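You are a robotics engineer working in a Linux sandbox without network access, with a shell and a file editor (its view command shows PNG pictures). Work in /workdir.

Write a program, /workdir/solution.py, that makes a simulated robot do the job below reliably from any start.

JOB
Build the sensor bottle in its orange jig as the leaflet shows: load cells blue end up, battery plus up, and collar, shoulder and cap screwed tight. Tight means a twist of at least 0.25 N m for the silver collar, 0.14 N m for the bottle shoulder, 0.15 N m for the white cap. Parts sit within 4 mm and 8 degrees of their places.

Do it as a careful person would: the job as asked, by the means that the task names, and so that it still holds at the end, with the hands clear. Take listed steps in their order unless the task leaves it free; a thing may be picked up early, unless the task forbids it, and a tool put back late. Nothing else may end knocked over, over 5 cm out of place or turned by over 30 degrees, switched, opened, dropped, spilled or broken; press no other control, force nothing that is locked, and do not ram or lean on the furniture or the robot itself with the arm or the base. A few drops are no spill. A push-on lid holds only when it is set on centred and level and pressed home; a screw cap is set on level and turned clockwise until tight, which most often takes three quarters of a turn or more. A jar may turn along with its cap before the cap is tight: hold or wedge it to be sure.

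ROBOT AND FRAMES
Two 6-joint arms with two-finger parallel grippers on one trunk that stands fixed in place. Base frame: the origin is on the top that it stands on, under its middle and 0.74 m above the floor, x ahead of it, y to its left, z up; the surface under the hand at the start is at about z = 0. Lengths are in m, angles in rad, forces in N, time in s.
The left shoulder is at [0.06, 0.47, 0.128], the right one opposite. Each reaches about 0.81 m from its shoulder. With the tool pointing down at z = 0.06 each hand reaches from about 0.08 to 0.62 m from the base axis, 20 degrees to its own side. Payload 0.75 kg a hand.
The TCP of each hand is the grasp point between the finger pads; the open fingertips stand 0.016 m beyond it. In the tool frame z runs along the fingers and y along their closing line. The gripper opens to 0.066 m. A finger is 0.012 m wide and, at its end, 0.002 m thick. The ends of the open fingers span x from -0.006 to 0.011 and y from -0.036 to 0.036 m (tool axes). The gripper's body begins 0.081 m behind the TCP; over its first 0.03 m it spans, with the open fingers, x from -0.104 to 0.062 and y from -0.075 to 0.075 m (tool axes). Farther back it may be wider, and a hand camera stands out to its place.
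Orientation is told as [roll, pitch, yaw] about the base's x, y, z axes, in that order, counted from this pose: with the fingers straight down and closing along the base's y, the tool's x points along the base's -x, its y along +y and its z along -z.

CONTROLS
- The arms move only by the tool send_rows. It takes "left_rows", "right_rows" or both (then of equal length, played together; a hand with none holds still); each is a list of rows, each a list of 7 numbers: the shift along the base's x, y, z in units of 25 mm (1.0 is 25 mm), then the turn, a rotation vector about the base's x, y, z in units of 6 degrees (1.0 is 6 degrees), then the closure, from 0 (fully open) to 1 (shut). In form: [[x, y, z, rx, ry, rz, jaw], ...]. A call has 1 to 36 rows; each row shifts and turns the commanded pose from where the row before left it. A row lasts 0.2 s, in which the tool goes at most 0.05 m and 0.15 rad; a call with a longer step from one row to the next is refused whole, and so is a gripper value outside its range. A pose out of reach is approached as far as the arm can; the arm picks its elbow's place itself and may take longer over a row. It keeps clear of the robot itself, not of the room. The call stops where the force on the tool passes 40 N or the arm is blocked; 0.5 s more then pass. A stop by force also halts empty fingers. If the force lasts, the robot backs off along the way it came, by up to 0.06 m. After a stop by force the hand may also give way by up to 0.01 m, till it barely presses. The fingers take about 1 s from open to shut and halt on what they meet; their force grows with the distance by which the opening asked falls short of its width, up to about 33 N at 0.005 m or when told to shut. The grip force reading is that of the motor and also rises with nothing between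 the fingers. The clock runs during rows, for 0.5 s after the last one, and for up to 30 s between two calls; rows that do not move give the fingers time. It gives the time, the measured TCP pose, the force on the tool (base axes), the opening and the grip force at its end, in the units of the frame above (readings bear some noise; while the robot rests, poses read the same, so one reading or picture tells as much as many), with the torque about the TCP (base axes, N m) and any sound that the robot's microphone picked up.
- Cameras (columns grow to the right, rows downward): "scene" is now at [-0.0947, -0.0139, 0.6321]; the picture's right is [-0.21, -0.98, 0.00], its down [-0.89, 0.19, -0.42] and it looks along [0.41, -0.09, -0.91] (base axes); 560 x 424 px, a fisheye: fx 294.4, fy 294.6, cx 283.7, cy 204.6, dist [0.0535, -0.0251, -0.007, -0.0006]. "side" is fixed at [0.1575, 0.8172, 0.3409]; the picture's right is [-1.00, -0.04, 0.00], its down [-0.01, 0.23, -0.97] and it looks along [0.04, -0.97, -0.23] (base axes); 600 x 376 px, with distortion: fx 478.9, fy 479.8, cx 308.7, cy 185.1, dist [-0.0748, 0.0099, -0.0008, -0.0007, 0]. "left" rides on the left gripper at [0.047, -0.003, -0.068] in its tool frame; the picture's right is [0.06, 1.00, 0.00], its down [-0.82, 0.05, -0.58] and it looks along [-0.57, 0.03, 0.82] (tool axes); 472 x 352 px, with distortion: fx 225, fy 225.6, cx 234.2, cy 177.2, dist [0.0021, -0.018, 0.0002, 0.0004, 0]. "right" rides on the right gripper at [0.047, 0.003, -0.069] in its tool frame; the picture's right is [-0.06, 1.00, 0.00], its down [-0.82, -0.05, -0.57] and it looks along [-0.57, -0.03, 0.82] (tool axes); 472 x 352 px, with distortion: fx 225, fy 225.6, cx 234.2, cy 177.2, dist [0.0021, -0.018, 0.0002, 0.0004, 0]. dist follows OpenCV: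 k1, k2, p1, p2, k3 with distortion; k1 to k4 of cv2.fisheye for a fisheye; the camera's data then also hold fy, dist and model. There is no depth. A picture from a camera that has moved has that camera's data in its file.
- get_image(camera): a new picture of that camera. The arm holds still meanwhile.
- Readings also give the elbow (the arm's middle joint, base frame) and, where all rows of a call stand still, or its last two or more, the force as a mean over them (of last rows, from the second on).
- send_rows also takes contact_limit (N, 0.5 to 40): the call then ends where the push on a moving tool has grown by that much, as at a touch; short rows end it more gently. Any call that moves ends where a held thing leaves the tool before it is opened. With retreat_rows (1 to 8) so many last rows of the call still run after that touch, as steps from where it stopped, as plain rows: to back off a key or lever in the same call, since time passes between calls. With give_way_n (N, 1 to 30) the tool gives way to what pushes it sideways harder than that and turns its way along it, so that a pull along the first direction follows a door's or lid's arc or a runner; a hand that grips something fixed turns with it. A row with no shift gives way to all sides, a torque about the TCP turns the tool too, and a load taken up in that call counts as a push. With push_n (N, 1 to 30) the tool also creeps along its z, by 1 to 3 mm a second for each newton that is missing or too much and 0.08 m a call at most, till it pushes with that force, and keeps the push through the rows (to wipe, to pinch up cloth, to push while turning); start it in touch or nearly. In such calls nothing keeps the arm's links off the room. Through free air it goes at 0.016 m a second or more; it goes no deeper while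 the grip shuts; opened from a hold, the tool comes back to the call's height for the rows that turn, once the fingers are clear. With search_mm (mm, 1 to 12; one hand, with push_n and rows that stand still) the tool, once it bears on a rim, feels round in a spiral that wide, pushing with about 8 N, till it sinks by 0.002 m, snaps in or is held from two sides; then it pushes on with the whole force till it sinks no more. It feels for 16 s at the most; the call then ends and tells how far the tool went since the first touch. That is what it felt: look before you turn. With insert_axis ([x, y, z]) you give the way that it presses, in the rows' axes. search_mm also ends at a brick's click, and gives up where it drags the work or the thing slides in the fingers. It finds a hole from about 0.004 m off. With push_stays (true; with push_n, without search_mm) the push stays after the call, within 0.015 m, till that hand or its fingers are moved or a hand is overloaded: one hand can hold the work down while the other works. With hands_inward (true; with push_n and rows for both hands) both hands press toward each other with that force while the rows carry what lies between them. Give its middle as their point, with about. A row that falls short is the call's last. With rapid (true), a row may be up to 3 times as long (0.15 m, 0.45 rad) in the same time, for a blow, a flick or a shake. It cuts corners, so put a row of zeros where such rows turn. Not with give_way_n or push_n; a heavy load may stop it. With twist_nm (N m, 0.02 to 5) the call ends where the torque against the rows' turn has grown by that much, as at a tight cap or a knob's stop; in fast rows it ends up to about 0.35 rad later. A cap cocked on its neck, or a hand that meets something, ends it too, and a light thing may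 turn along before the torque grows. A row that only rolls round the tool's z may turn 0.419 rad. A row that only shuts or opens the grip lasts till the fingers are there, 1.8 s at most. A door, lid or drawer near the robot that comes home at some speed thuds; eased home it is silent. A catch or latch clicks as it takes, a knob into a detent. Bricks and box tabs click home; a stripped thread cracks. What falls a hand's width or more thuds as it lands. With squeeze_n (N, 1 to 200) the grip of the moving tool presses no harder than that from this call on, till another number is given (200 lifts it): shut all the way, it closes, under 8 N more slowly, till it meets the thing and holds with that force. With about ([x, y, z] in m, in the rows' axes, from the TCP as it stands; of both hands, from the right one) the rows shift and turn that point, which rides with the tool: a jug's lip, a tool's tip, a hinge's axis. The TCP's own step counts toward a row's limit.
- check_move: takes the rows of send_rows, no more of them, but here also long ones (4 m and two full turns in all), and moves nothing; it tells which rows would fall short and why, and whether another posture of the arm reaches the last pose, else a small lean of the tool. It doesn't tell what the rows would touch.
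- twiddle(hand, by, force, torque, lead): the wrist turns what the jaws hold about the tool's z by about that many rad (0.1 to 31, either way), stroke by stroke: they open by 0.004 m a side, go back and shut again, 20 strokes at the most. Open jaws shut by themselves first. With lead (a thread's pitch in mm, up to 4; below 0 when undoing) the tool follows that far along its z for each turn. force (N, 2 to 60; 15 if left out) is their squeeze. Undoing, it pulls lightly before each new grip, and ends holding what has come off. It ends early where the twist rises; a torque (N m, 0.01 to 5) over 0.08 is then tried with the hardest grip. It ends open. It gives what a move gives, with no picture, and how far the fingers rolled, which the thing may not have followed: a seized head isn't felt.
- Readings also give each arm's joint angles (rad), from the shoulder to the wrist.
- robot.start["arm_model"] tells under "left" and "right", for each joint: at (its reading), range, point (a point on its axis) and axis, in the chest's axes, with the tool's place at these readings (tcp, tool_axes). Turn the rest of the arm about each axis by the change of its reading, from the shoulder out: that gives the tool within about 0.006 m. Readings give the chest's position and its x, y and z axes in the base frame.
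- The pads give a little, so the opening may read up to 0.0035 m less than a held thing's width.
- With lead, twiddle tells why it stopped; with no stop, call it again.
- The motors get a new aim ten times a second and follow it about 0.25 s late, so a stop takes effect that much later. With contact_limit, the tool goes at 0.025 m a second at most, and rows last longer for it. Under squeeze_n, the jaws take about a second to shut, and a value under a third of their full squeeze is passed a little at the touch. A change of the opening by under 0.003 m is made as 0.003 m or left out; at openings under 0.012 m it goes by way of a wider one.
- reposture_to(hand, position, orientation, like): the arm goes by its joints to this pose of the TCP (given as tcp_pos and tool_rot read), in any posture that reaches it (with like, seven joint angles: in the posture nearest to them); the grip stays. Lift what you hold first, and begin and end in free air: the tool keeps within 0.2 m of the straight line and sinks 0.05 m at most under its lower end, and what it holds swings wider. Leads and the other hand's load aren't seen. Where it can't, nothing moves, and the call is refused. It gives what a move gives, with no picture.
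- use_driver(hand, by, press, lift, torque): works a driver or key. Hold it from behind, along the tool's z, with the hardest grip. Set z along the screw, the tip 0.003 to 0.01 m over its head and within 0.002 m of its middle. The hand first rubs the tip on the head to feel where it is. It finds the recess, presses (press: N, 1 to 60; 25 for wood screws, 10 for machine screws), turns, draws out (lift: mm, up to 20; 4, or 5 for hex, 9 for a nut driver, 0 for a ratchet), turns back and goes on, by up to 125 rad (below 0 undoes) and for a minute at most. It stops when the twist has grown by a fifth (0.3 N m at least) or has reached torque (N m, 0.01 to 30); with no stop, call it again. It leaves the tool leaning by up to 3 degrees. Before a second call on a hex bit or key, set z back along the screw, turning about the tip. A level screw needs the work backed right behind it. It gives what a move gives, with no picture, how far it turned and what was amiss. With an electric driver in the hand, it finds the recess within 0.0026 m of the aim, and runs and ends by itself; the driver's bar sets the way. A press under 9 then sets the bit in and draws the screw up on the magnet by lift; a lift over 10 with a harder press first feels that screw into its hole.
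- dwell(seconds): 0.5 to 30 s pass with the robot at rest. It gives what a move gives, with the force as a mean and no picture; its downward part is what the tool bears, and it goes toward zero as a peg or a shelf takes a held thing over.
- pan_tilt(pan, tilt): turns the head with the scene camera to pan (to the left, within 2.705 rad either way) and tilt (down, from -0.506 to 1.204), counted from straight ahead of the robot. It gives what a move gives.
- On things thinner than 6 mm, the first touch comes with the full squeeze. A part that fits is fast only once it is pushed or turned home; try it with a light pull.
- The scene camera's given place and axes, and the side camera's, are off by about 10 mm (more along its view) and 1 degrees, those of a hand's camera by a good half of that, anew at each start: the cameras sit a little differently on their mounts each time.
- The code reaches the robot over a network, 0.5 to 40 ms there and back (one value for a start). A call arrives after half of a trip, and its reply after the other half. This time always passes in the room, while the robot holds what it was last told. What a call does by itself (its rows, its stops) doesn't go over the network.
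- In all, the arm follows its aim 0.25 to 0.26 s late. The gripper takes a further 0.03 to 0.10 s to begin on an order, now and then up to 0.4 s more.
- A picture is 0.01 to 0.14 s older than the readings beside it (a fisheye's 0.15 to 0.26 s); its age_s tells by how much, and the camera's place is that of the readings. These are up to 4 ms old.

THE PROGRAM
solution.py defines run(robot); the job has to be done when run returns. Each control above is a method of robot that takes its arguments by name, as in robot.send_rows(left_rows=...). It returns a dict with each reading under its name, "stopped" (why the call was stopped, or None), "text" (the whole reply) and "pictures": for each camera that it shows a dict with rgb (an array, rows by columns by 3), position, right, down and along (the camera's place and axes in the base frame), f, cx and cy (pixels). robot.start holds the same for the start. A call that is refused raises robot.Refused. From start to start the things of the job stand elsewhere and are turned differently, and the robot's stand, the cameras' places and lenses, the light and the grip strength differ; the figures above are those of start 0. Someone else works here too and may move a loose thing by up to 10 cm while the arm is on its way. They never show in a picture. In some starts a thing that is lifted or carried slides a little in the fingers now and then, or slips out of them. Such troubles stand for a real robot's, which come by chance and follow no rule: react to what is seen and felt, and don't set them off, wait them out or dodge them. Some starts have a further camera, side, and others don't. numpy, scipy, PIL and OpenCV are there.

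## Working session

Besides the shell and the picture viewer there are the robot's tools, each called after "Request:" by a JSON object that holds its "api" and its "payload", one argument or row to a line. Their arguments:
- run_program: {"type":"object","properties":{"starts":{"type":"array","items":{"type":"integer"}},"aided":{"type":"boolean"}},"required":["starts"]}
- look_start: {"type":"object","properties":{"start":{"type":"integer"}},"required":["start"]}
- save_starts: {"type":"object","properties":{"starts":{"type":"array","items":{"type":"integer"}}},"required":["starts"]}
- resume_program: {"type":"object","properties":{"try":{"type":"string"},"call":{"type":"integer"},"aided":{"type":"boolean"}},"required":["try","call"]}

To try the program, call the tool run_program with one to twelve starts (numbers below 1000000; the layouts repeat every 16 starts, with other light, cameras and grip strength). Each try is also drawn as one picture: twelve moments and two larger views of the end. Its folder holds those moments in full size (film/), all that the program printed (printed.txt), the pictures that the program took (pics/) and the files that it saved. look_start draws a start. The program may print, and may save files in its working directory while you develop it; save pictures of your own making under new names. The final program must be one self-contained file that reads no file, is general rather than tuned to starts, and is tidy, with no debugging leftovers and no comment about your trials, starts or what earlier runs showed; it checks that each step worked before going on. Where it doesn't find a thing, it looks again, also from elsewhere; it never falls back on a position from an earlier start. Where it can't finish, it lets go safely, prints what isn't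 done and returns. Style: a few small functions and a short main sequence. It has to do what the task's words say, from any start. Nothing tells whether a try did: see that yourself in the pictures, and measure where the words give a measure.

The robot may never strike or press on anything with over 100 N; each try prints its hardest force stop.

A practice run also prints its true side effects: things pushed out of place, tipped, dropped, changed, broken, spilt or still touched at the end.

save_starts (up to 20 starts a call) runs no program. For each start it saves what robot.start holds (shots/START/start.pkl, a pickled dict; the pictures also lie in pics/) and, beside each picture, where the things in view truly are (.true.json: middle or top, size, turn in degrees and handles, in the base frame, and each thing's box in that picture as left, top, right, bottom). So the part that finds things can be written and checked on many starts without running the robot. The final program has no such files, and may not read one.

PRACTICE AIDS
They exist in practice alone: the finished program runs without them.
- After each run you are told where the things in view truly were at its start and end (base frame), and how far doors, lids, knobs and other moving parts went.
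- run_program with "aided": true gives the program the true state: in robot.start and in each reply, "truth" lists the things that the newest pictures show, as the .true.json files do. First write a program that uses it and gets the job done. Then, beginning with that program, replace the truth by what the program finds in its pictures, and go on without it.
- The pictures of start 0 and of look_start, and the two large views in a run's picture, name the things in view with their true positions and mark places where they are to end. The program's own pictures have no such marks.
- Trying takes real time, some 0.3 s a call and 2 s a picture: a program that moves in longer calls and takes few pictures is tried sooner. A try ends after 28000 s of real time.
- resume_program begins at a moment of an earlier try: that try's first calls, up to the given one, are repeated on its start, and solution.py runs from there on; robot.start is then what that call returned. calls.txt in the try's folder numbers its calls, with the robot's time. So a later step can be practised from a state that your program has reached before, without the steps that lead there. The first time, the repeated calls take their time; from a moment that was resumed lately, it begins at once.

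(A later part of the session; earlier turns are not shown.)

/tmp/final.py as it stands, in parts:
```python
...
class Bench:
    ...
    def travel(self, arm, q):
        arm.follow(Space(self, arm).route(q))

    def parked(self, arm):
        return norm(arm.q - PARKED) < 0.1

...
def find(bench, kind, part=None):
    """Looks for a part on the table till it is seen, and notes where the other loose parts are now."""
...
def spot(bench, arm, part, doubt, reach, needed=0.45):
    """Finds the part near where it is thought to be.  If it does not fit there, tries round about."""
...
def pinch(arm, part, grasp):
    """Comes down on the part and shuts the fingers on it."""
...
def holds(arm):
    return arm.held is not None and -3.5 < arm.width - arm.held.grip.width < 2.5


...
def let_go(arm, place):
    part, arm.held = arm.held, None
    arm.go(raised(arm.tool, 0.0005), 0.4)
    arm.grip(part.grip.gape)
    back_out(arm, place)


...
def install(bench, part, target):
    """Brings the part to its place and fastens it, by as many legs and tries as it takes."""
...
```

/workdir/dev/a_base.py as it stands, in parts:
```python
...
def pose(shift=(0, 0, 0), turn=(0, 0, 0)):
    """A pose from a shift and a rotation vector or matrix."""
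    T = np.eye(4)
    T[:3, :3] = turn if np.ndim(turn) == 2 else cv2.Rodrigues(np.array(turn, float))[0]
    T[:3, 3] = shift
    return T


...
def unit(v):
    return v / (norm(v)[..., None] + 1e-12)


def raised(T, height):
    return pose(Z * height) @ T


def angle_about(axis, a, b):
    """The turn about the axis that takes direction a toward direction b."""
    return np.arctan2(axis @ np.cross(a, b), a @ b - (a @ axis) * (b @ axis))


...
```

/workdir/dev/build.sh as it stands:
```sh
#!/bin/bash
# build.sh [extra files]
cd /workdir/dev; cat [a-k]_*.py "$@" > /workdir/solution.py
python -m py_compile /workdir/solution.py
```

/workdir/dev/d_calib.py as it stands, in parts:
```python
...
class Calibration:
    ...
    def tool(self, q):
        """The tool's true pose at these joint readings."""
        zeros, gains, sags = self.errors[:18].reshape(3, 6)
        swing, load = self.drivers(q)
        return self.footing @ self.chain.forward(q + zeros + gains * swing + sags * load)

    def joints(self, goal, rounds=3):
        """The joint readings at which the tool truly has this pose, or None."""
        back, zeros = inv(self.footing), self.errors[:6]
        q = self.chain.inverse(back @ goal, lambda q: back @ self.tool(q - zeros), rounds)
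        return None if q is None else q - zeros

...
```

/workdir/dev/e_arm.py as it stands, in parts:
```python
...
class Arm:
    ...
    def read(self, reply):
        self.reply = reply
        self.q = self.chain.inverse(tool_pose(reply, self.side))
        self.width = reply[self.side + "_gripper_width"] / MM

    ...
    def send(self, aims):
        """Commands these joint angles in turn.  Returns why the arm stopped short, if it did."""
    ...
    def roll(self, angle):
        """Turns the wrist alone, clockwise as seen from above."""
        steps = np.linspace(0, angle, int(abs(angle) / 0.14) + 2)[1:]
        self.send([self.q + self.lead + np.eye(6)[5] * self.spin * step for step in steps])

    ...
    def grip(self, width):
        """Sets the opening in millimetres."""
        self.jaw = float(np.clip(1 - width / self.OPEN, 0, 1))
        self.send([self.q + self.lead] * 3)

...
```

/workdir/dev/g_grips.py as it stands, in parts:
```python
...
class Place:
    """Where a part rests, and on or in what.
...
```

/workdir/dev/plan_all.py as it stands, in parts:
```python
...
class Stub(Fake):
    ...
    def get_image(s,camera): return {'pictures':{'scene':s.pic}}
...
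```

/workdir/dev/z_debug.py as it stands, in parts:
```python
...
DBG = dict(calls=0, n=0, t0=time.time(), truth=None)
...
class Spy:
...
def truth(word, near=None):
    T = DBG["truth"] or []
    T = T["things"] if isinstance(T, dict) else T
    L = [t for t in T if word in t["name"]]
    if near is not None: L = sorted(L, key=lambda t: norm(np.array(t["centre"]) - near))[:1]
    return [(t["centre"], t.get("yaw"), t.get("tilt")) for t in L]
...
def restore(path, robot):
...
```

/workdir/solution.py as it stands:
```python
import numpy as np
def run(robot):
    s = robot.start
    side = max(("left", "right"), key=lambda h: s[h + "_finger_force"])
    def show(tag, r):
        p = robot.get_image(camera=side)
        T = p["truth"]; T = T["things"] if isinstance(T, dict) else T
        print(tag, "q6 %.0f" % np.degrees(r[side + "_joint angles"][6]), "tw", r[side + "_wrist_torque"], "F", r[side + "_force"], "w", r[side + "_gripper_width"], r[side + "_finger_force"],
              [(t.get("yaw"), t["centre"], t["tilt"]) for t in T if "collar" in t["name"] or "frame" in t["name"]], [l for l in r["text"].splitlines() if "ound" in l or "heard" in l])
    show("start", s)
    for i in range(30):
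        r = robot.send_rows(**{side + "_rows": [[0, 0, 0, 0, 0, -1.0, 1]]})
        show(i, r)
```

```bash
cd /workdir/dev; cat > t13.py <<'E'

def yaw_of(arm, kind):
    arm.robot.get_image(camera=arm.side)
    return int(truth(kind)[0][1])

def regrip(bench, arm, part, q6):
    q = arm.joints(raised(part.T, 0.02) @ part.grip.grasps[0])
    bench.travel(arm, np.r_[q[:5], q6 * arm.spin])
    spot(bench, arm, part, SEATED, 6)
    part.T = pose(part.T[:3, 3])
    pinch(arm, part, pose(turn=Z * angle_about(Z, Y, arm.tool[:3, 1])) @ part.grip.grasps[0])

def run(robot):
    robot = Spy(robot)
    bench = restore(STATE, robot)
    for a in bench.arms: a.read(robot.start)
    part = bench.one("collar")
    arm = [a for a in bench.arms if not bench.parked(a)][0]
    for k in range(3):
        regrip(bench, arm, part, -1.5 + 0.4 * k)
        arm.send([arm.lead + arm.joints(raised(arm.tool, -4 * MM))])
        out = ["%d" % yaw_of(arm, "collar")]
        for i in range(50):
            arm.roll(3 * DEG)
            out.append("%d/%d" % (arm.twist * 100, yaw_of(arm, "collar")))
            if arm.twist > 0.55 or not holds(arm): break
        let_go(arm, Place(part.T, 0))
        print("turn", k, *out, "after", yaw_of(arm, "collar"), truth("collar"), truth("pad"))
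    regrip(bench, arm, part, 0)
    out = []
    for i in range(16):
        arm.roll(-2 * DEG)
        out.append("%d/%d" % (arm.twist * 100, yaw_of(arm, "collar")))
    print("undo", *out)
    let_go(arm, Place(part.T, 0))
E
echo 'STATE="/workdir/runs/053_start107/state_902.pkl"' > tS.py; ./build.sh z_debug.py t13.py tS.py
```

```text
(no output)
```

Request:
{"api": "resume_program", "payload": {
  "try": "053_start107",
  "call": 814,
  "aided": true
}}

```text
start 107: the program ran to its end; ended at 1025 s after 198 calls; force stops 0; side effects: none; picture: runs/058_start107/film.png
truly, at the start (base frame, m): load cell middle [0.225, 0.277, 0.038], turned 0.0 degrees; black grip pad middle [0.281, 0.277, 0.051], turned 180.0 degrees; load cell middle [0.225, 0.222, 0.038], turned 0.0 degrees; black grip pad middle [0.281, 0.222, 0.051], turned 180.0 degrees; load cell middle [0.225, 0.167, 0.038], turned 0.0 degrees; black grip pad middle [0.281, 0.167, 0.051], turned 180.0 degrees; load cell middle [0.225, 0.112, 0.038], turned 0.0 degrees; black grip pad middle [0.281, 0.112, 0.051], turned 180.0 degrees; brass weight middle [0.32, -0.125, 0.062], turned -90.0 degrees; purple sensor board middle [0.329, -0.352, 0.007], turned -30.0 degrees; yellow battery middle [0.419, -0.192, 0.011], turned -85.0 degrees; teal light ring middle [0.308, -0.27, 0.005], turned 10.0 degrees; silver collar middle [0.389, -0.056, 0.015], turned -80.0 degrees; bottle shoulder middle [0.154, -0.055, 0.025], turned 12.0 degrees; white cap middle [0.233, -0.416, 0.009], turned -82.0 degrees; bottle frame middle [0.255, -0.02, 0.066], turned -90.0 degrees
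truly, at the end (base frame, m): black grip pad middle [0.281, -0.02, 0.072], turned -1.0 degrees; black grip pad middle [0.255, 0.006, 0.072], turned 89.0 degrees; black grip pad middle [0.229, -0.02, 0.072], turned 179.0 degrees; black grip pad middle [0.255, -0.046, 0.072], turned -90.0 degrees; purple sensor board middle [0.329, -0.352, 0.007], turned -30.0 degrees; yellow battery middle [0.419, -0.192, 0.011], turned -85.0 degrees; teal light ring middle [0.308, -0.27, 0.005], turned 10.0 degrees; silver collar middle [0.255, -0.02, 0.131], turned -158.0 degrees; bottle shoulder middle [0.154, -0.055, 0.025], turned 12.0 degrees; white cap middle [0.233, -0.416, 0.009], turned -82.0 degrees; bottle frame middle [0.255, -0.02, 0.066], turned -90.0 degrees; bottle leaflet middle [0.552, -0.069, 0.133], turned -90.0 degrees; parts bin middle [0.56, 0.51, 0.063], turned -87.0 degrees
turn 0 -78 25/-79 42/-82 66/-83 after -83 [([0.255, -0.02, 0.131], -83.0, 0)] [([0.281, -0.02, 0.072], -1.0, 0), ([0.256, 0.006, 0.072], 89.0, 0), ([0.229, -0.02, 0.072], 179.0, 0), ([0.255, -0.046, 0.072], -91.0, 0)]
turn 1 -83 30/-84 16/-85 15/-85 47/-86 35/-88 63/-89 after -89 [([0.255, -0.02, 0.131], -89.0, 0)] [([0.281, -0.021, 0.072], -2.0, 0), ([0.256, 0.006, 0.072], 89.0, 0), ([0.229, -0.02, 0.072], 178.0, 0), ([0.254, -0.046, 0.072], -91.0, 0)]
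turn 2 -89 27/-90 32/-93 53/-94 42/-94 35/-94 23/-94 13/-94 14/-95 16/-98 20/-101 19/-104 15/-107 15/-110 16/-113 13/-116 20/-119 14/-122 21/-125 22/-128 33/-131 55/-132 14/-136 18/-138 18/-142 17/-145 32/-148 47/-150 16/-154 25/-157 52/-159 65/-159 after -159 [([0.255, -0.02, 0.131], -159.0, 0)] [([0.281, -0.021, 0.072], -2.0, 0), ([0.256, 0.006, 0.072], 88.0, 0), ([0.229, -0.019, 0.072], 178.0, 0), ([0.254, -0.046, 0.072], -91.0, 0)]
undo -13/-158 -17/-157 -44/-157 -54/-157 -57/-157 -64/-157 -55/-157 -50/-157 -46/-157 -26/-157 -16/-157 -26/-157 -31/-157 -37/-157 -48/-157 -19/-157
```

```bash
cd /workdir/dev; cat > t14.py <<'E'

def ztruth(kind):
    T = DBG["truth"] or []
    T = T["things"] if isinstance(T, dict) else T
    return [(t["centre"][2], *t["foot_top_z"]) for t in T if kind in t["name"]]

def yaw_of(arm, kind):
    arm.robot.get_image(camera=arm.side)
    return int(truth(kind)[0][1])

def regrip(bench, arm, part, q6):
    q = arm.joints(raised(part.T, 0.02) @ part.grip.grasps[0])
    bench.travel(arm, np.r_[q[:5], q6 * arm.spin])
    spot(bench, arm, part, SEATED, 6)
    part.T = pose(part.T[:3, 3])
    pinch(arm, part, pose(turn=Z * angle_about(Z, Y, arm.tool[:3, 1])) @ part.grip.grasps[0])

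def run(robot):
    robot = Spy(robot)
    bench = restore(STATE, robot)
    frame = bench.one("frame")
    kind, height, depth, holder, extras = STACK[0]
    part = find(bench, kind, *bench.all(kind))
    install(bench, part, Place(raised(frame.T, height), depth, bench.one(holder), **extras))
    arm = [a for a in bench.arms if not bench.parked(a)][0]
    for k in range(2):
        regrip(bench, arm, part, -1.5 + 0.4 * k)
        arm.send([arm.lead + arm.joints(raised(arm.tool, -4 * MM))])
        out = ["%d" % yaw_of(arm, "collar")]
        for i in range(50):
            arm.roll(3 * DEG)
            out.append("%d/%d" % (arm.twist * 100, yaw_of(arm, "collar")))
            if arm.twist > 0.55 or not holds(arm): break
        let_go(arm, Place(part.T, 0))
        print("turn", k, *out, "after", yaw_of(arm, "collar"), ztruth("collar"))
    regrip(bench, arm, part, 2.5)
    out, z = [], None
    for i in range(24):
        arm.roll(-2 * DEG)
        out.append("%d/%d" % (arm.twist * 100, yaw_of(arm, "collar")))
    for i in range(24):
        arm.roll(-10 * DEG)
        out.append("%d/%d" % (arm.twist * 100, yaw_of(arm, "collar")))
        if ztruth("collar") != z: z = ztruth("collar"); out.append(z)
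    print("undo", *out)
    let_go(arm, Place(part.T, 0))
E
grep -n checkpoint ../runs/053_start107/log.txt | head -4; echo 'STATE="/workdir/runs/053_start107/state_147.pkl"' > tS.py; ./build.sh z_debug.py t14.py tS.py
```

```text
26:  32 === checkpoint calibrated real 65 s
75:  96 === checkpoint weight real 113 s
112: 147 === checkpoint cell real 161 s
147: 190 === checkpoint cell real 207 s
```

Request:
{"api": "resume_program", "payload": {
  "try": "053_start107",
  "call": 147,
  "aided": true
}}

```text
start 107: the program ran to its end; ended at 589 s after 430 calls; force stops 0; side effects: none; picture: runs/059_start107/film.png
truly, at the start (base frame, m): load cell middle [0.225, 0.277, 0.038], turned 0.0 degrees; black grip pad middle [0.281, 0.277, 0.051], turned 180.0 degrees; load cell middle [0.225, 0.222, 0.038], turned 0.0 degrees; black grip pad middle [0.281, 0.222, 0.051], turned 180.0 degrees; load cell middle [0.225, 0.167, 0.038], turned 0.0 degrees; black grip pad middle [0.281, 0.167, 0.051], turned 180.0 degrees; load cell middle [0.225, 0.112, 0.038], turned 0.0 degrees; black grip pad middle [0.281, 0.112, 0.051], turned 180.0 degrees; brass weight middle [0.32, -0.125, 0.062], turned -90.0 degrees; purple sensor board middle [0.329, -0.352, 0.007], turned -30.0 degrees; yellow battery middle [0.419, -0.192, 0.011], turned -85.0 degrees; teal light ring middle [0.308, -0.27, 0.005], turned 10.0 degrees; silver collar middle [0.389, -0.056, 0.015], turned -80.0 degrees; bottle shoulder middle [0.154, -0.055, 0.025], turned 12.0 degrees; white cap middle [0.233, -0.416, 0.009], turned -82.0 degrees; bottle frame middle [0.255, -0.02, 0.066], turned -90.0 degrees
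truly, at the end (base frame, m): load cell middle [0.225, 0.277, 0.038], turned 0.0 degrees; black grip pad middle [0.281, 0.277, 0.051], turned 180.0 degrees; load cell middle [0.225, 0.222, 0.038], turned 0.0 degrees; black grip pad middle [0.281, 0.222, 0.051], turned 180.0 degrees; load cell middle [0.225, 0.167, 0.038], turned 0.0 degrees; black grip pad middle [0.281, 0.167, 0.051], turned 180.0 degrees; load cell middle [0.255, -0.036, 0.058], turned 90.0 degrees; black grip pad middle [0.281, 0.112, 0.051], turned 180.0 degrees; brass weight middle [0.255, -0.02, 0.082], turned -77.0 degrees; purple sensor board middle [0.329, -0.352, 0.007], turned -30.0 degrees; yellow battery middle [0.419, -0.192, 0.011], turned -85.0 degrees; teal light ring middle [0.308, -0.27, 0.005], turned 10.0 degrees; silver collar middle [0.255, -0.02, 0.133], turned -148.0 degrees; bottle shoulder middle [0.154, -0.055, 0.025], turned 12.0 degrees; white cap middle [0.233, -0.416, 0.009], turned -82.0 degrees; bottle frame middle [0.255, -0.02, 0.066], turned -90.0 degrees
truly, parts that move: oscilloscope scale knob turns from 0 (shut) to 270 (open) degrees: 0 at the start, 0 to 0 on the way, 0 at the end
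turn 0 -64 39/-65 28/-65 22/-64 14/-64 46/-66 72/-66 after -66 [(0.132, 0.117, 0.146)]
turn 1 -66 49/-66 49/-66 40/-66 25/-66 16/-66 40/-66 59/-66 after -66 [(0.132, 0.117, 0.146)]
undo -13/-65 -32/-64 -27/-64 -19/-64 -26/-64 -43/-63 -45/-61 -45/-60 -46/-58 -39/-56 -40/-54 -40/-51 -28/-49 -30/-47 -28/-45 -22/-43 -16/-41 -18/-39 -12/-37 -14/-35 -15/-33 -11/-31 -16/-29 -13/-27 -13/-17 [(0.132, 0.117, 0.147)] -10/-7 -10/3 -12/13 -12/23 -13/33 [(0.132, 0.117, 0.148)] -12/43 -10/53 -12/63 [(0.133, 0.117, 0.148)] -10/73 [(0.133, 0.117, 0.149)] -12/83 -13/93 -12/103 -12/113 [(0.133, 0.118, 0.149)] -13/123 [(0.134, 0.118, 0.15)] -9/133 -13/143 -11/153 -12/163 -15/173 -11/-177 -15/-168 -11/-157 [(0.134, 0.119, 0.15)] -12/-147 [(0.134, 0.119, 0.149)]
```

```bash
cd /workdir/runs; grep -E "stroke|TIGHT|PLACED|SETBACK|SOUND" 059_start107/log.txt | cut -c1-260; grep -E "UNDO" 053_start10[67]/log.txt | cut -c1-260;  grep -E "stroke (shoulder|cap)" 053_start10[67]/log.txt | cut -c1-260
```

```text
 207 PLACED collar [[-0.2 -0.6  1. ] mm [ 1.2 -0.8 -2.8] deg] [([0.255, -0.02, 0.138], -64.0, 0)] [([0.255, -0.02, 0.066], -90.0, 0)]
 253 stroke collar [12 10 14 11 11 10  8  9 10 12 10 13 10 13 13 12 11 12  8 10 15 14  8 17 13 11 14 11 12 11 13  8 11 14] [252.9 -20.7 124.6] [250.7 -23.  152.1]
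 302 stroke collar [ 9 13 12 12 13 15 11 13 10 13  9 10 15 12 11 14  7  6 13 11 14 14 14 16 14 12 15 11 12 11  8 10 16] [252.4 -21.2 122.4] [251.7 -25.1 150.3]
 351 stroke collar [10 12 14 11 13 11 11 11  9 15 13 13 10  8 10 14 12 12 10 13 14 12 12 14 13 10 11 11 12  8 12  7 13] [252.7 -20.6 120.7] [251.  -24.  146.2]
 388 stroke collar [12 15 12 13 13 11 10 11 11 12  6 13 20 22 27 33 38 40 46 46] [252.9 -20.4 119.3] [253.  -20.5 146.3]
 394 TIGHT collar turns 3.02 [([0.255, -0.02, 0.132], 71.0, 0)] [([0.255, -0.02, 0.066], -91.0, 0)]
053_start106/log.txt: 762 UNDO collar [-14 -49 -28 -36 -26 -20 -18 -13 -15 -17 -17 -13 -17 -16 -14 -13 -13 -17 -16 -12 -15 -14 -10 -15 -17 -10 -14 -15 -10 -13 -13 -13 -15 -12 -15 -12]
053_start106/log.txt:1232 UNDO shoulder [-13 -37 -37 -31 -32 -27 -25 -22 -21 -21 -18 -13 -13 -14 -10 -15 -13  -9 -14 -11 -13 -13 -15  -9  -9 -15 -12 -13 -11  -8  -9 -14 -15 -11 -10 -12]
053_start106/log.txt:1553 UNDO cap [-12 -34 -39 -34 -37 -31 -32 -30 -31 -25 -24 -22 -23 -20 -14 -17 -13 -13  -9 -12 -10 -12 -13 -12 -10 -12 -14 -11 -10  -8 -11 -13 -11 -11 -12 -14]
053_start107/log.txt: 861 UNDO collar [-17 -14 -20 -15 -15 -15  -7 -13  -9 -14 -14 -12  -8 -12 -12 -13 -16  -9 -12 -13 -13 -10 -17 -16 -12 -13 -10 -11  -7 -10 -12 -15  -9 -15 -12 -10]
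053_start107/log.txt:1419 UNDO shoulder [-20 -36 -35 -36 -28 -29 -23 -23 -18 -18 -15 -12 -16 -12 -10 -14 -11 -15 -10 -11 -12 -13  -9 -12 -16 -11 -10 -10 -12 -10 -12  -9 -11  -8 -11 -12]
053_start107/log.txt:1728 UNDO cap [-14 -23 -25 -16  -9 -15  -9 -15 -10  -8  -9  -9  -7 -10  -7 -10 -12 -11  -7  -7  -6 -13 -10  -7  -8  -9 -12 -11  -8 -10  -9 -10 -11 -11 -10 -12]
053_start106/log.txt:1100 stroke shoulder [11  9 15 13 10 13 10 16 15 14 12 13 14 12 16 13 12 13 11  9 12 17 14 13 14 14 12 14 14 16 13  9 13 14] [302.9  30.5 130.5] [304.   33.2 207.7]
053_start106/log.txt:1149 stroke shoulder [14 12 11 11 15 14 11 14 18 10 14 18 15 13 10 14 12 17 16 15 16 15 15 11 13 15 13 14 11 11 12  9 15] [302.9  30.5 127.9] [302.9  32.7 205.9]
053_start106/log.txt:1184 stroke shoulder [11 11 12 10 15 16 15 24 31 30 31 40 37] [303.1  30.6 125.1] [301.8  31.9 204.2]
053_start106/log.txt:1406 stroke cap [11 16 11 13 15 11  9 12 16 15 11 14 12 12 11  8 11 15  8  5 11 12 11 12 12 18 11 16 16 14  9 12 12 13] [302.5  30.6 197. ] [301.2  31.1 215.1]
053_start106/log.txt:1460 stroke cap [12 12 13 13 14 12 16 12 12 13 13 14  9 15 12 11 17  9 13 13 13 13 15 13  9 10 13 11  5 12 11 15 11 10] [303.1  30.5 194.4] [302.7  32.6 210.6]
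053_start106/log.txt:1500 stroke cap [ 9 15 15 11 10 13 11 10  7 12 54] [302.7  30.  192.4] [302.1  30.9 210.2]
053_start107/log.txt:1287 stroke shoulder [11 12 13  9 14 12  9 12 14 10  9 14  9  7 10 10  9  9 10 13 13 11 11  9  7 11  7 16 10 13 11  9 12] [252.9 -20.2 129.9] [249.1 -21.2 207.1]
053_start107/log.txt:1336 stroke shoulder [13 10 12 10 14 14 11  9 14 11  9 11 10  7  8 15  8 13  9 11 10 13 12  8  7 10 10 11  8  9 10  8 10] [252.7 -20.4 127. ] [250.1 -22.2 205. ]
053_start107/log.txt:1369 stroke shoulder [10 12 11 12 12 11 11 13 25 27 27 35 32 28 36 36] [253.  -20.4 124.4] [251.  -21.3 203.2]
053_start107/log.txt:1596 stroke cap [13  6 10  8  8  7  7  8 10 12 12 10 13 11  9  8 10  6 11 15  9 15 12 10  7 10 14 13 11  8  9  8 11] [253.7 -19.3 198.3] [251.9 -20.3 215.5]
053_start107/log.txt:1648 stroke cap [11  8 11 12 13  9  9 11 12 10  5 10 13 10 14  8  8 10  7  6 10 13 15 13 10 13 10 12 11  7  7  7 12] [253.5 -19.9 195.5] [252.3 -22.7 213.6]
053_start107/log.txt:1677 stroke cap [12 11 10  9  9 14 12 10  6 12 29 34 41] [253.3 -19.8 192.5] [251.2 -20.3 212.4]
```

```bash
cd /workdir/runs; for r in 049_start{75,76,77,78,79,80,81,82,83,84,85} 048_start{36,44,50,73} 053_start106 053_start107 059_start107; do echo "$r $(grep -E "PLACED collar" $r/log.txt | tail -1| cut -c19-105) z: $(grep 'stroke collar' $r/log.txt | sed -E 's/.* ([0-9.]+) *\] \[.*/\1/' | tr '\n' ' ') $(grep 'TIGHT collar' $r/log.txt | cut -c19-60)"; done; grep -h "stroke collar" 049_start77/log.txt 049_start83/log.txt 053_start107/log.txt 053_start106/log.txt| cut -c1-200
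```

```text
049_start75  [[ 0.8 -0.9  0.5] mm [ 1.3 -0.3 -2.9] deg] [([0.255, -0.02, 0.137], -62.0, 0)] [([0.25 z: 124.1 122.5 120.6 118.7  turns 3.04 [([0.255, -0.02, 0.132], 71.0, 
049_start76  [[-0.2  0.   1.4] mm [-1.2 -0.5  5.9] deg] [([0.255, 0.03, 0.137], 67.0, 0)] [([0.255, z: 123. 121. 119.3 117.6  turns 3.04 [([0.255, 0.03, 0.132], -162.0,
049_start77  [[ 0.6 -0.5  1.9] mm [-2.  -0.3  1.9] deg] [([0.255, -0.02, 0.138], -67.0, 0)] [([0.25 z: 122.6 121.4 119.7 118.2  turns 3.39 [([0.255, -0.02, 0.133], 71.0, 
049_start78  [[ 0.4 -0.5  0.7] mm [-1.5 -0.3 -1.5] deg] [([0.155, -0.02, 0.137], 93.0, 0)] [([0.155 z: 123.4 121. 119.3 117.4  turns 3.05 [([0.155, -0.02, 0.132], -136.0
049_start79  [[0.5 0.4 1.2] mm [1.6 0.6 2.4] deg] [([0.205, 0.03, 0.138], -139.0, 0)] [([0.205, 0.0 z: 122.6 121.2 119.6 117.5  turns 3.10 [([0.205, 0.03, 0.132], -7.0, 0
049_start80  [[-0.2  0.6  0.3] mm [1.9 1.9 2. ] deg] [([0.255, -0.02, 0.137], -69.0, 0)] [([0.255,  z: 122.6 120.9 119.2 117.3  turns 3.07 [([0.255, -0.02, 0.132], 59.0, 
049_start81  [[0.  0.3 0.7] mm [ 1.5 -0.8 -0.9] deg] [([0.255, -0.02, 0.138], -16.0, 0)] [([0.255,  z: 122.6 121.1 119.4 117.6  turns 3.15 [([0.255, -0.02, 0.132], 118.0,
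049_start82  [[0.8 0.6 1.6] mm [-0.2 -2.1  1. ] deg] [([0.255, 0.08, 0.137], -117.0, 0)] [([0.255,  z: 122.8 120.9 118.9 117.4  turns 3.08 [([0.255, 0.08, 0.132], 10.0, 0
049_start83  [[ 0.2 -0.4  0.9] mm [-0.3  0.6 -0.7] deg] [([0.305, -0.12, 0.138], -130.0, 0)] [([0.3 z: 122.8 121. 119.9 117.5  turns 3.34 [([0.305, -0.12, 0.132], 10.0, 
049_start84  [[-0.1 -0.3  1.1] mm [ 1.1 -0.7 -0.8] deg] [([0.305, -0.07, 0.138], 84.0, 0)] [([0.305 z: 122.7 121.5 119.7 117.6  turns 3.33 [([0.305, -0.07, 0.132], -142.0
049_start85  [[0.1 0.3 2.1] mm [-0.7 -1.  -4.9] deg] [([0.255, -0.07, 0.137], 157.0, 0)] [([0.255,  z: 123.7 121. 120.6 119.7  turns 3.36 [([0.255, -0.07, 0.132], -73.0,
048_start36  [[-0.1 -0.9  1.5] mm [ 0.9 -0.9  6.6] deg] [([0.305, -0.071, 0.137], 84.0, 0)] [([0.30 z: 122.6 121.2 119.5 117.7  turns 3.31 [([0.305, -0.07, 0.132], -149.0
048_start44  [[-0.1 -0.5  2.1] mm [-0.6 -0.5  2.4] deg] [([0.255, 0.03, 0.137], 53.0, 0)] [([0.255, z: 123. 121.2 119.5 117.9  turns 3.08 [([0.255, 0.03, 0.132], -179.0,
048_start50  [[0.5 0.6 0.3] mm [0.5 0.  0.3] deg] [([0.255, 0.08, 0.137], -118.0, 0)] [([0.255, 0.0 z: 122.6 120.7 118.6 117.1  turns 3.35 [([0.255, 0.08, 0.132], 11.0, 0
048_start73  [[-0.5  0.2  1.4] mm [ 4.4 -0.9  3.3] deg] [([0.205, -0.02, 0.137], 42.0, 0)] [([0.205 z: 122.7 121.2 119.2 117.  turns 3.04 [([0.205, -0.02, 0.132], 178.0,
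053_start106  [[-0.2  0.7  1.6] mm [-0.7 -1.2 -0.7] deg] [([0.305, 0.03, 0.137], 29.0, 0)] [([0.305, z: 123.4 121.6 119.8 117.8  turns 3.04 [([0.305, 0.03, 0.132], 159.0, 
053_start107  [[-0.6  0.1  1. ] mm [ 1.5  0.  -1.5] deg] [([0.255, -0.02, 0.137], -66.0, 0)] [([0.25 z: 124.1 122.6 120.8 119.1  turns 3.05 [([0.255, -0.02, 0.132], 74.0, 
059_start107  [[-0.2 -0.6  1. ] mm [ 1.2 -0.8 -2.8] deg] [([0.255, -0.02, 0.138], -64.0, 0)] [([0.25 z: 124.6 122.4 120.7 119.3  turns 3.02 [([0.255, -0.02, 0.132], 71.0, 
 581 stroke collar [ 8 12  9 12  6  9 12  9 12  8  9  8 13 12 16 11 12 18 17 18 15 15 15 20 17 19 18 17 17 16 16 17 15 15 15 14 18 15 14 15] [254.  -19.  122.6] [253.5 -17.4 147.2]
 631 stroke collar [15 14 15 12 15 13 14 15 16 10 16 17 14 15 16 13 14 14 16 14 18 13 18 13 19 14 13 15 11 13 12 15 15] [253.8 -18.6 121.4] [254.1 -17.6 147.9]
 682 stroke collar [15 16 20 14 13 12 17 13 16 15 13 14 11 15 15 14 17 14 15 17 13 14 16 16 11 18 13 16 14 12 15 14 16 19] [253.8 -18.8 119.7] [252.8 -18.1 146.5]
 728 stroke collar [14 15 17 12 12 17 18 14 14 15 13 11 13 12 13 16 13 14 15 14 13 13 16 16 12 16 13 45 52 60] [253.7 -19.  118.2] [254.5 -17.8 146.5]
 668 stroke collar [11 14 12 19 14 17 14 16 10 14 12 14 13 13 11 15 13 11 14 10 11 11 14 12 14 16 12 12 15 17 13 16 15 14] [ 303.3 -119.7  122.8] [ 302.3 -120.7  148.6]
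 724 stroke collar [14 14 13 12 14  8 18 11 14 17  9 14 13 14 12 12 14 15 11 11 17 11 16 17 13 17 19 11 10 13 13 17 15 11] [ 303.  -119.9  121. ] [ 303.2 -120.4  145.5]
 778 stroke collar [15 14 10 15 15 16 15 17 17 16 17 19 15 12 11 11 13 11 13 15 11 12 13  7 15 16 11 13 16 11 15 14 10] [ 302.9 -120.   119.9] [ 302.  -121.1  145.8]
 833 stroke collar [13 10 14 14 15 13 14 12 19 17 13 11 14  9 11 19 16 28 29 29 33 24 14 16 25 19 21 15 18 25 29 21 25 18 28 21 74] [ 302.8 -119.8  117.5] [ 302.8 -121.   144.6]
 667 stroke collar [14 13 13 13 17 12  9 10 12 11 10 11 12 15 12 14 13 10 16 13 11 11 13 14  9  9 15 10 10 14  9 12 11] [252.5 -20.9 124.1] [249.8 -25.1 152.9]
 717 stroke collar [12 11  7 15 14  9 11 12 10 12 13  9 13  9 10 11 11 10 14 10 10 11 11 15  8 10 13 12 12 14 11 13 14] [252.5 -21.3 122.6] [251.5 -21.4 150. ]
 771 stroke collar [10 12 10 12 11 16  9 13 10 13 10  9 11 13 11 14 14 10 11  9 11 14  8 14 12  8  9  7 11 13  9 14 10] [252.6 -21.  120.8] [251.5 -24.7 147.7]
 808 stroke collar [13 10 13 10 11 14 10  9 10 12 12 11 13 15 15 33 45 55] [253.  -21.1 119.1] [251.6 -21.3 146.3]
 575 stroke collar [12 15 12 11 14 15 14 17 14  8 11 16 17 14 15 14 11 13 17 12 13 14 12 16 12 13 13 14 13 13 14 12 13 10 17] [302.4  30.7 123.4] [302.1  31.4 150.2]
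 623 stroke collar [15 11 12 13 16 12 14 16 14 15 15 11 15 13 18 15 16 14 15 10 13 12 18 14 15 15 18 14 17 16 11 16 13] [302.9  30.7 121.6] [302.9  32.8 148.6]
 677 stroke collar [14 12 12 14 15 14 15 11 11 14 13 13 13 15 15 14 14 11 18 14 11 15 15 17 17 12 15 12 14 11 13 12 14] [303.5  30.2 119.8] [302.2  31.9 145.1]
 709 stroke collar [14 10 10 17 15 16 13 15 13 14 14 13 15 13 32 45 64] [302.9  30.9 117.8] [303.2  32.6 144.9]
```

```bash
cd /workdir/dev; cat > t15.py <<'E'

def ztruth(kind):
    T = DBG["truth"] or []
    T = T["things"] if isinstance(T, dict) else T
    return [(t["centre"][2], *t["foot_top_z"]) for t in T if kind in t["name"]]

TRUE = {}
def yaw_of(arm, kind):
    arm.robot.get_image(camera=arm.side)
    y = truth(kind)[0][1]
    last, total = TRUE.get(kind, (y, 0))
    total += (last - y + 100) % 360 - 100
    TRUE[kind] = y, total
    return int(total)

def regrip(bench, arm, part, q6):
    q = arm.joints(raised(part.T, 0.02) @ part.grip.grasps[0])
    bench.travel(arm, np.r_[q[:5], q6 * arm.spin])
    spot(bench, arm, part, SEATED, 6)
    part.T = pose(part.T[:3, 3])
    pinch(arm, part, pose(turn=Z * angle_about(Z, Y, arm.tool[:3, 1])) @ part.grip.grasps[0])

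def turn_stroke(arm, needed):
    part, out, tight = arm.held, [], False
    out.append(yaw_of(arm, part.kind))
    arm.send([arm.lead + arm.joints(raised(arm.tool, -4 * MM))])
    while arm.spin * (arm.q[5] + arm.lead[5]) < 2.75 and not tight:
        before, fine = arm.q[5], part.turns > part.place.turns - 0.12
        arm.roll(3 * DEG if fine else 10 * DEG)
        part.turns += arm.spin * (arm.q[5] - before) / (2 * np.pi)
        if fine or len(out) % 8 == 0: out.append("%d/%d" % (arm.twist * 100, yaw_of(arm, part.kind)))
        else: out.append("")
        tight = arm.twist > needed + 0.28
    print("stroke", *filter(None, out))
    return tight

def run(robot):
    robot = Spy(robot)
    bench = restore(STATE, robot)
    frame = bench.one("frame")
    kind, height, depth, holder, extras = [s for s in STACK if s[0] == KIND][0]
    part = find(bench, kind, *bench.all(kind))
    install(bench, part, Place(raised(frame.T, height), depth, bench.one(holder), **extras))
    arm = [a for a in bench.arms if not bench.parked(a)][0]
    for k in range(3):
        regrip(bench, arm, part, -0.5 + 0.4 * k)
        out = [yaw_of(arm, kind)]
        for i in range(18):
            arm.roll(-3 * DEG)
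            out.append("%d/%d" % (arm.twist * 100, yaw_of(arm, kind)))
        print("undo", *out)
        out = []
        if k != 1: arm.send([arm.lead + arm.joints(raised(arm.tool, -4 * MM))])
        for i in range(60):
            arm.roll(3 * DEG)
            out.append("%d/%d" % (arm.twist * 100, yaw_of(arm, kind)))
            if arm.twist > part.place.twist + 0.3 or not holds(arm): break
        let_go(arm, Place(part.T, 0))
        print("turn", k, *out, "after", yaw_of(arm, kind), ztruth(kind))
E
echo 'STATE="/workdir/runs/053_start107/state_565.pkl"; KIND="collar"' > tS.py; ./build.sh z_debug.py t15.py tS.py
```

```text
(no output)
```

Request:
{"api": "resume_program", "payload": {
  "try": "053_start107",
  "call": 565,
  "aided": true
}}

```text
start 107: the program crashed; ended at 1055 s after 587 calls; force stops 0; side effects: sb collar is still touched; picture: runs/060_start107/film.png
truly, at the start (base frame, m): load cell middle [0.225, 0.277, 0.038], turned 0.0 degrees; black grip pad middle [0.281, 0.277, 0.051], turned 180.0 degrees; load cell middle [0.225, 0.222, 0.038], turned 0.0 degrees; black grip pad middle [0.281, 0.222, 0.051], turned 180.0 degrees; load cell middle [0.225, 0.167, 0.038], turned 0.0 degrees; black grip pad middle [0.281, 0.167, 0.051], turned 180.0 degrees; load cell middle [0.225, 0.112, 0.038], turned 0.0 degrees; black grip pad middle [0.281, 0.112, 0.051], turned 180.0 degrees; brass weight middle [0.32, -0.125, 0.062], turned -90.0 degrees; purple sensor board middle [0.329, -0.352, 0.007], turned -30.0 degrees; yellow battery middle [0.419, -0.192, 0.011], turned -85.0 degrees; teal light ring middle [0.308, -0.27, 0.005], turned 10.0 degrees; silver collar middle [0.389, -0.056, 0.015], turned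 -80.0 degrees; bottle shoulder middle [0.154, -0.055, 0.025], turned 12.0 degrees; white cap middle [0.233, -0.416, 0.009], turned -82.0 degrees; bottle frame middle [0.255, -0.02, 0.066], turned -90.0 degrees
truly, at the end (base frame, m): load cell middle [0.245, -0.009, 0.064], turned 179.0 degrees; black grip pad middle [0.288, -0.007, 0.073], turned -2.0 degrees; load cell middle [0.278, -0.009, 0.061], turned -1.0 degrees; black grip pad middle [0.262, 0.019, 0.07], turned 88.0 degrees; load cell middle [0.261, 0.008, 0.059], turned -89.0 degrees; black grip pad middle [0.236, -0.006, 0.079], turned 178.0 degrees; load cell middle [0.261, -0.025, 0.066], turned 90.0 degrees; black grip pad middle [0.262, -0.031, 0.082], turned -90.0 degrees; brass weight middle [0.263, -0.004, 0.085], turned -79.0 degrees; purple sensor board middle [0.329, -0.352, 0.007], turned -30.0 degrees; yellow battery middle [0.419, -0.192, 0.011], turned -85.0 degrees; teal light ring middle [0.308, -0.27, 0.005], turned 10.0 degrees; silver collar middle [0.269, 0.006, 0.133], turned -177.0 degrees; bottle shoulder middle [0.154, -0.055, 0.025], turned 12.0 degrees; white cap middle [0.233, -0.416, 0.009], turned -82.0 degrees; bottle frame middle [0.261, -0.008, 0.07], turned -90.0 degrees
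truly, parts that move: oscilloscope scale knob turns from 0 (shut) to 270 (open) degrees: 0 at the start, 0 to 0 on the way, 0 at the end
stroke 12/79 10/159 14/235 10/314
stroke 314 14/394 10/474 13/553 12/633
stroke 633 12/712 10/793 13/874 12/954
stroke 955 10/1034 11/1037 13/1040 12/1043 12/1046 15/1049 13/1052 11/1055 13/1058 8/1061 8/1064 14/1067 11/1070 14/1073 11/1076 12/1079 16/1081 15/1085 15/1088 16/1091 30/1093 25/1093 27/1093 48/1094 55/1094
undo 1094 -10/1093 -26/1090 -22/1088 -20/1085 -13/1081 -12/1079 -12/1075 -10/1072 -15/1070 -10/1067 -14/1063 -14/1061 -9/1057 -11/1054 -15/1051 -10/1048 -13/1045 -13/1042
turn 0 13/1045 11/1048 9/1051 15/1054 9/1057 10/1060 12/1063 13/1066 11/1069 12/1072 11/1075 13/1078 13/1081 15/1083 20/1087 16/1090 23/1092 30/1095 31/1098 30/1101 32/1103 28/1106 17/1110 16/1113 16/1116 16/1119 14/1122 16/1125 14/1128 14/1131 16/1134 12/1137 11/1140 16/1143 16/1146 17/1149 17/1152 17/1155 23/1158 17/1161 16/1164 17/1167 14/1170 19/1173 19/1176 25/1179 27/1182 20/1185 20/1188 22/1191 68/1192 after 1192 [(0.131, 0.117, 0.146)]
undo 1192 -13/1190 -20/1189 -56/1189 -52/1189 -51/1189 -56/1189 -16/1190 -26/1189 -28/1189 -36/1189 -44/1189 -24/1189 8/1190 -10/1190 -20/1190 -14/1189 0/1187 -8/1187
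turn 1 7/1187 after 1188 [(0.131, 0.117, 0.146)]
undo 1188 -11/1187 -23/1187 -59/1187 -56/1187 -64/1187 -60/1187 -57/1186 -13/1183 -19/1182 -26/1180 -20/1179 -25/1177 -21/1174 -23/1172 -26/1170 -23/1167 -24/1164 -22/1161
Traceback (most recent call last):
  File "solution.py", line 1817, in run
    let_go(arm, Place(part.T, 0))
    ~~~~~~^^^^^^^^^^^^^^^^^^^^^^^
  File "solution.py", line 1462, in let_go
    arm.go(raised(arm.tool, 0.0005), 0.4)
    ~~~~~~^^^^^^^^^^^^^^^^^^^^^^^^^^^^^^^
  File "solution.py", line 711, in go
    self.follow([self.joints(moved(start, step * (i + 1) / legs)) for i in range(legs)], stride)
    ~~~~~~~~~~~^^^^^^^^^^^^^^^^^^^^^^^^^^^^^^^^^^^^^^^^^^^^^^^^^^^^^^^^^^^^^^^^^^^^^^^^^^^^^^^^^
  File "solution.py", line 690, in follow
    raise Setback(f"the {self.side} arm stopped: {stopped}")
<run_path>.Setback: the right arm stopped: stopped in row 1 (right hand): the held thing left the tool; the commanded pose is now the measured one
```

```bash
cd /workdir/dev; grep checkpoint ../runs/053_start107/log.txt | tr '\n' ';'; sed -i 's/for k in range(3):/for k in range(CYCLES):/' t15.py; echo 'STATE="/workdir/runs/053_start107/state_296.pkl"; KIND="collar"; CYCLES=1' > tS.py; ./build.sh z_debug.py t15.py tS.py
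```

```text
  32 === checkpoint calibrated real 65 s;  96 === checkpoint weight real 113 s; 147 === checkpoint cell real 161 s; 190 === checkpoint cell real 207 s; 238 === checkpoint cell real 252 s; 296 === checkpoint cell real 299 s; 352 === checkpoint pad real 364 s; 424 === checkpoint pad real 434 s; 511 === checkpoint pad real 510 s; 565 === checkpoint pad real 559 s; 902 === checkpoint collar real 1015 s;1019 === checkpoint board real 1144 s;1077 === checkpoint battery real 1204 s;1439 === checkpoint shoulder real 1713 s;1494 === checkpoint ring real 1774 s;1746 === checkpoint cap real 2149 s;
```

Request:
{"api": "resume_program", "payload": {
  "try": "053_start107",
  "call": 296,
  "aided": true
}}

```text
start 107: the program ran to its end; ended at 683 s after 385 calls; force stops 0; side effects: none; picture: runs/061_start107/film.png
truly, at the start (base frame, m): load cell middle [0.225, 0.277, 0.038], turned 0.0 degrees; black grip pad middle [0.281, 0.277, 0.051], turned 180.0 degrees; load cell middle [0.225, 0.222, 0.038], turned 0.0 degrees; black grip pad middle [0.281, 0.222, 0.051], turned 180.0 degrees; load cell middle [0.225, 0.167, 0.038], turned 0.0 degrees; black grip pad middle [0.281, 0.167, 0.051], turned 180.0 degrees; load cell middle [0.225, 0.112, 0.038], turned 0.0 degrees; black grip pad middle [0.281, 0.112, 0.051], turned 180.0 degrees; brass weight middle [0.32, -0.125, 0.062], turned -90.0 degrees; purple sensor board middle [0.329, -0.352, 0.007], turned -30.0 degrees; yellow battery middle [0.419, -0.192, 0.011], turned -85.0 degrees; teal light ring middle [0.308, -0.27, 0.005], turned 10.0 degrees; silver collar middle [0.389, -0.056, 0.015], turned -80.0 degrees; bottle shoulder middle [0.154, -0.055, 0.025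], turned 12.0 degrees; white cap middle [0.233, -0.416, 0.009], turned -82.0 degrees; bottle frame middle [0.255, -0.02, 0.066], turned -90.0 degrees
truly, at the end (base frame, m): load cell middle [0.238, -0.02, 0.058], turned 179.0 degrees; black grip pad middle [0.281, 0.277, 0.051], turned 180.0 degrees; load cell middle [0.271, -0.021, 0.058], turned -1.0 degrees; black grip pad middle [0.281, 0.222, 0.051], turned 180.0 degrees; load cell middle [0.255, -0.004, 0.058], turned -91.0 degrees; black grip pad middle [0.281, 0.167, 0.051], turned 180.0 degrees; load cell middle [0.255, -0.037, 0.058], turned 89.0 degrees; black grip pad middle [0.281, 0.112, 0.051], turned 180.0 degrees; brass weight middle [0.254, -0.02, 0.082], turned -79.0 degrees; purple sensor board middle [0.329, -0.352, 0.007], turned -30.0 degrees; yellow battery middle [0.419, -0.192, 0.011], turned -85.0 degrees; teal light ring middle [0.308, -0.27, 0.005], turned 10.0 degrees; silver collar middle [0.255, -0.02, 0.132], turned -66.0 degrees; bottle shoulder middle [0.154, -0.055, 0.025], turned 12.0 degrees; white cap middle [0.233, -0.416, 0.009], turned -82.0 degrees; bottle frame middle [0.255, -0.02, 0.066], turned -91.0 degrees
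truly, parts that move: oscilloscope scale knob turns from 0 (shut) to 270 (open) degrees: 0 at the start, 0 to 0 on the way, 0 at the end
stroke 10/78 15/157 18/237 10/316
stroke 316 12/396 13/476 14/556 11/636
stroke 635 13/715 13/795 9/875 12/955
stroke 954 9/1031 11/1035 14/1038 9/1041 12/1044 12/1047 12/1050 7/1053 12/1056 19/1058 16/1059 22/1060 23/1063 30/1066 33/1068 36/1071 37/1074 46/1076 42/1079 46/1082 65/1082
undo 1082 -31/1079 -43/1077 -45/1074 -39/1071 -35/1068 -30/1064 -25/1061 -27/1058 -17/1055 -15/1052 -11/1049 -13/1046 -7/1043 -13/1040 -13/1037 -9/1034 -11/1031 -10/1028
turn 0 12/1030 12/1033 14/1036 11/1039 11/1042 11/1045 13/1048 12/1051 18/1054 18/1057 20/1060 28/1063 30/1065 17/1065 16/1065 32/1068 33/1071 40/1073 47/1076 44/1079 42/1082 56/1082 after 1082 [(0.132, 0.117, 0.146)]
```

```bash
cd /workdir/dev; sed -n 1,75p i_bench.py; grep -n "def viewpoints" -A22 *.py | head -40
```

```text
# ---------------------------------------------------------------- the bench

class Bench:
    """The arms and everything that is known to be on the table."""

    def __init__(self, robot):
        self.robot, self.slots, self.sockets = robot, {}, {kind: [] for kind in SOCKETS}
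        self.arms = [Arm(robot, side) for side in ("left", "right")]
        self.things = [Thing("foot", pose(arm.chain.shoulder * [1, 1, 0])) for arm in self.arms]
        self.things.append(Thing("mast", pose()))

    def other(self, arm):
        return self.arms[arm is self.arms[0]]

    def all(self, kind):
        return [thing for thing in self.things if thing.kind == kind]

    def one(self, kind):
        return self.all(kind)[0]

    def add(self, kind, T):
        """Notes a thing that has been found, and what it holds."""
        thing = Thing(kind, T, Place(T))
        self.things += [thing] + [Thing("frame", T)] * (kind == "jig")
        for part in CONTENTS.get(kind, []):
            for socket in SOCKETS[part]:
                place = Place(T @ socket, 0.019 if part == "weight" else 0.013, thing, drop=0.003)
                self.sockets[part].append(place)
                self.things.append(Thing(part, place.T @ pose(turn=Y * 3 * DEG * (part == "pad")), place))
        return thing

    def free(self, places):
        return [place for place in places if all(thing.place is not place for thing in self.things)]

    def travel(self, arm, q):
        arm.follow(Space(self, arm).route(q))

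    def parked(self, arm):
        return norm(arm.q - PARKED) < 0.1

    def park(self, arm):
        if not self.parked(arm):
            self.travel(arm, PARKED)

    def see(self, arm, view, doubts, reach):
        """Fits the given things, whose poses have these covariances, to a picture from this arm."""
        to_camera, bodies = inv(view.T), {}
        turn = both(to_camera[:3, :3])
        for thing in self.things:
            if thing in doubts:
                bodies[thing] = Body(thing.mesh, to_camera @ thing.T, turn @ doubts[thing] @ turn.T)
            elif thing.kind not in FURNITURE and any(norm((thing.T - other.T)[:2, 3]) < 0.16 for other in doubts):
                bodies[thing] = Body(thing.mesh, to_camera @ thing.T)
        fit(view, [*bodies.values(), arm.fingers], reach)
        return bodies


PARKED = np.array([0.0, -0.35, 1.75, 0, 1.7, 0])
FURNITURE = ("foot", "mast", "leaflet", "scope", "bin")
LOOSE = ("shoulder", "board", "battery", "ring", "collar", "cap")


def viewpoints(bench, arm, target, count):
    """Postures, as unlike each other as can be, from which the hand's camera sees this point."""
    space, found = Space(bench, arm), []
    for yaw in range(0, 360, 20):
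        for tilt, distance in ((0, 0.24), (20, 0.25), (40, 0.28), (55, 0.32)):
            R = pose(turn=Z * yaw * DEG) @ pose(turn=-Y * tilt * DEG) @ pose(turn=TOOL_DOWN)
            sight = arm.told_mount[:3, 3] + distance * unit(np.array([-0.3, 0, 1]))
            q = arm.calibration.joints(pose(target) @ R @ pose(-sight), 2)
            if strain(q) is not None and strain(q) < 1 and space.room(q, arm.OPEN) > 0.029:
                found.append((q, tilt))
    if not found:
i_bench.py:65:def viewpoints(bench, arm, target, count):
i_bench.py-66-    """Postures, as unlike each other as can be, from which the hand's camera sees this point."""
i_bench.py-67-    space, found = Space(bench, arm), []
i_bench.py-68-    for yaw in range(0, 360, 20):
i_bench.py-69-        for tilt, distance in ((0, 0.24), (20, 0.25), (40, 0.28), (55, 0.32)):
i_bench.py-70-            R = pose(turn=Z * yaw * DEG) @ pose(turn=-Y * tilt * DEG) @ pose(turn=TOOL_DOWN)
i_bench.py-71-            sight = arm.told_mount[:3, 3] + distance * unit(np.array([-0.3, 0, 1]))
i_bench.py-72-            q = arm.calibration.joints(pose(target) @ R @ pose(-sight), 2)
i_bench.py-73-            if strain(q) is not None and strain(q) < 1 and space.room(q, arm.OPEN) > 0.029:
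i_bench.py-74-                found.append((q, tilt))
i_bench.py-75-    if not found:
i_bench.py-76-        return []
i_bench.py-77-    chosen = [min(found, key=lambda entry: strain(entry[0]) + entry[1] / 100)[0]]
i_bench.py-78-    while len(chosen) < min(count, len(found)):
i_bench.py-79-        chosen.append(max(found, key=lambda entry: min(norm(entry[0] - q) for q in chosen) - entry[1] / 100)[0])
i_bench.py-80-    return chosen
i_bench.py-81-
i_bench.py-82-
i_bench.py-83-def overview(bench, pan):
i_bench.py-84-    """A picture from the head.  The arms' feet in it tell where the camera truly is."""
i_bench.py-85-    bench.robot.pan_tilt(pan=pan, tilt=1.2)
i_bench.py-86-    bench.robot.dwell(seconds=0.5)
i_bench.py-87-    view = View(bench.robot.get_image(camera="scene")["pictures"]["scene"])
```

```bash
cd /workdir/dev; python3 - <<'E'
s=open("t15.py").read()
head=s[:s.index("def turn_stroke")]
open("t16.py","w").write(head+'''
def watch(bench, arm, z):
    other = bench.other(arm)
    at = bench.one("frame").T[:3, 3] * [1, 1, 0]
    d = unit(at - other.chain.shoulder * [1, 1, 0])
    R = pose(turn=Z * np.arctan2(d[1], d[0])) @ pose(turn=-Y * 55 * DEG) @ pose(turn=TOOL_DOWN)
    other.grip(66)
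    for dist in (0.26, 0.165):
        T = pose(at - d * dist + Z * z) @ R @ pose(-other.told_mount[:3, 3])
        if dist > 0.2: bench.travel(other, other.joints(T))
        else: other.go(T, 1)

STATE_ = dict(watching=False, n=0)
def turn_stroke(arm, needed):
    part, out, stop = arm.held, [], False
    out.append(yaw_of(arm, part.kind))
    if part.turns > part.place.turns - 0.5 and not STATE_["watching"]:
        STATE_["watching"] = True
        watch(STATE_["bench"], arm, WATCH)
    other = STATE_["bench"].other(arm)
    arm.send([arm.lead + arm.joints(raised(arm.tool, -PRESS * MM))])
    total = 0
    while arm.spin * (arm.q[5] + arm.lead[5]) < 2.75 and not stop:
        before, fine = arm.q[5], part.turns > part.place.turns - 0.3
        arm.roll(4 * DEG if fine else 10 * DEG)
        part.turns += arm.spin * (arm.q[5] - before) / (2 * np.pi)
        if fine or len(out) % 8 == 0:
            tw = arm.twist
            total = yaw_of(arm, part.kind)
            out.append("%d/%d" % (tw * 100, total))
            if fine:
                rgb = arm.robot.get_image(camera=other.side)["pictures"][other.side]["rgb"]
                STATE_["n"] += 1
                cv2.imwrite("w_%03d_%d_%d.png" % (STATE_["n"], total, tw * 100), np.asarray(rgb)[..., ::-1])
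        else: out.append("")
        stop = arm.twist > needed + 0.28
    print("stroke", *filter(None, out))
    STATE_["stops"] = STATE_.get("stops", 0) + stop
    return stop and (total > part.place.turns * 360 + 100 or STATE_["stops"] > 4)

def run(robot):
    robot = Spy(robot)
    bench = STATE_["bench"] = restore(STATE, robot)
    frame = bench.one("frame")
    kind, height, depth, holder, extras = [s for s in STACK if s[0] == KIND][0]
    part = find(bench, kind, *bench.all(kind))
    install(bench, part, Place(raised(frame.T, height), depth, bench.one(holder), **extras))
''')
E
echo 'STATE="/workdir/runs/053_start107/state_565.pkl"; KIND="collar"; WATCH=0.117; PRESS=4' > tS.py; ./build.sh z_debug.py t16.py tS.py
```

```text
(no output)
```

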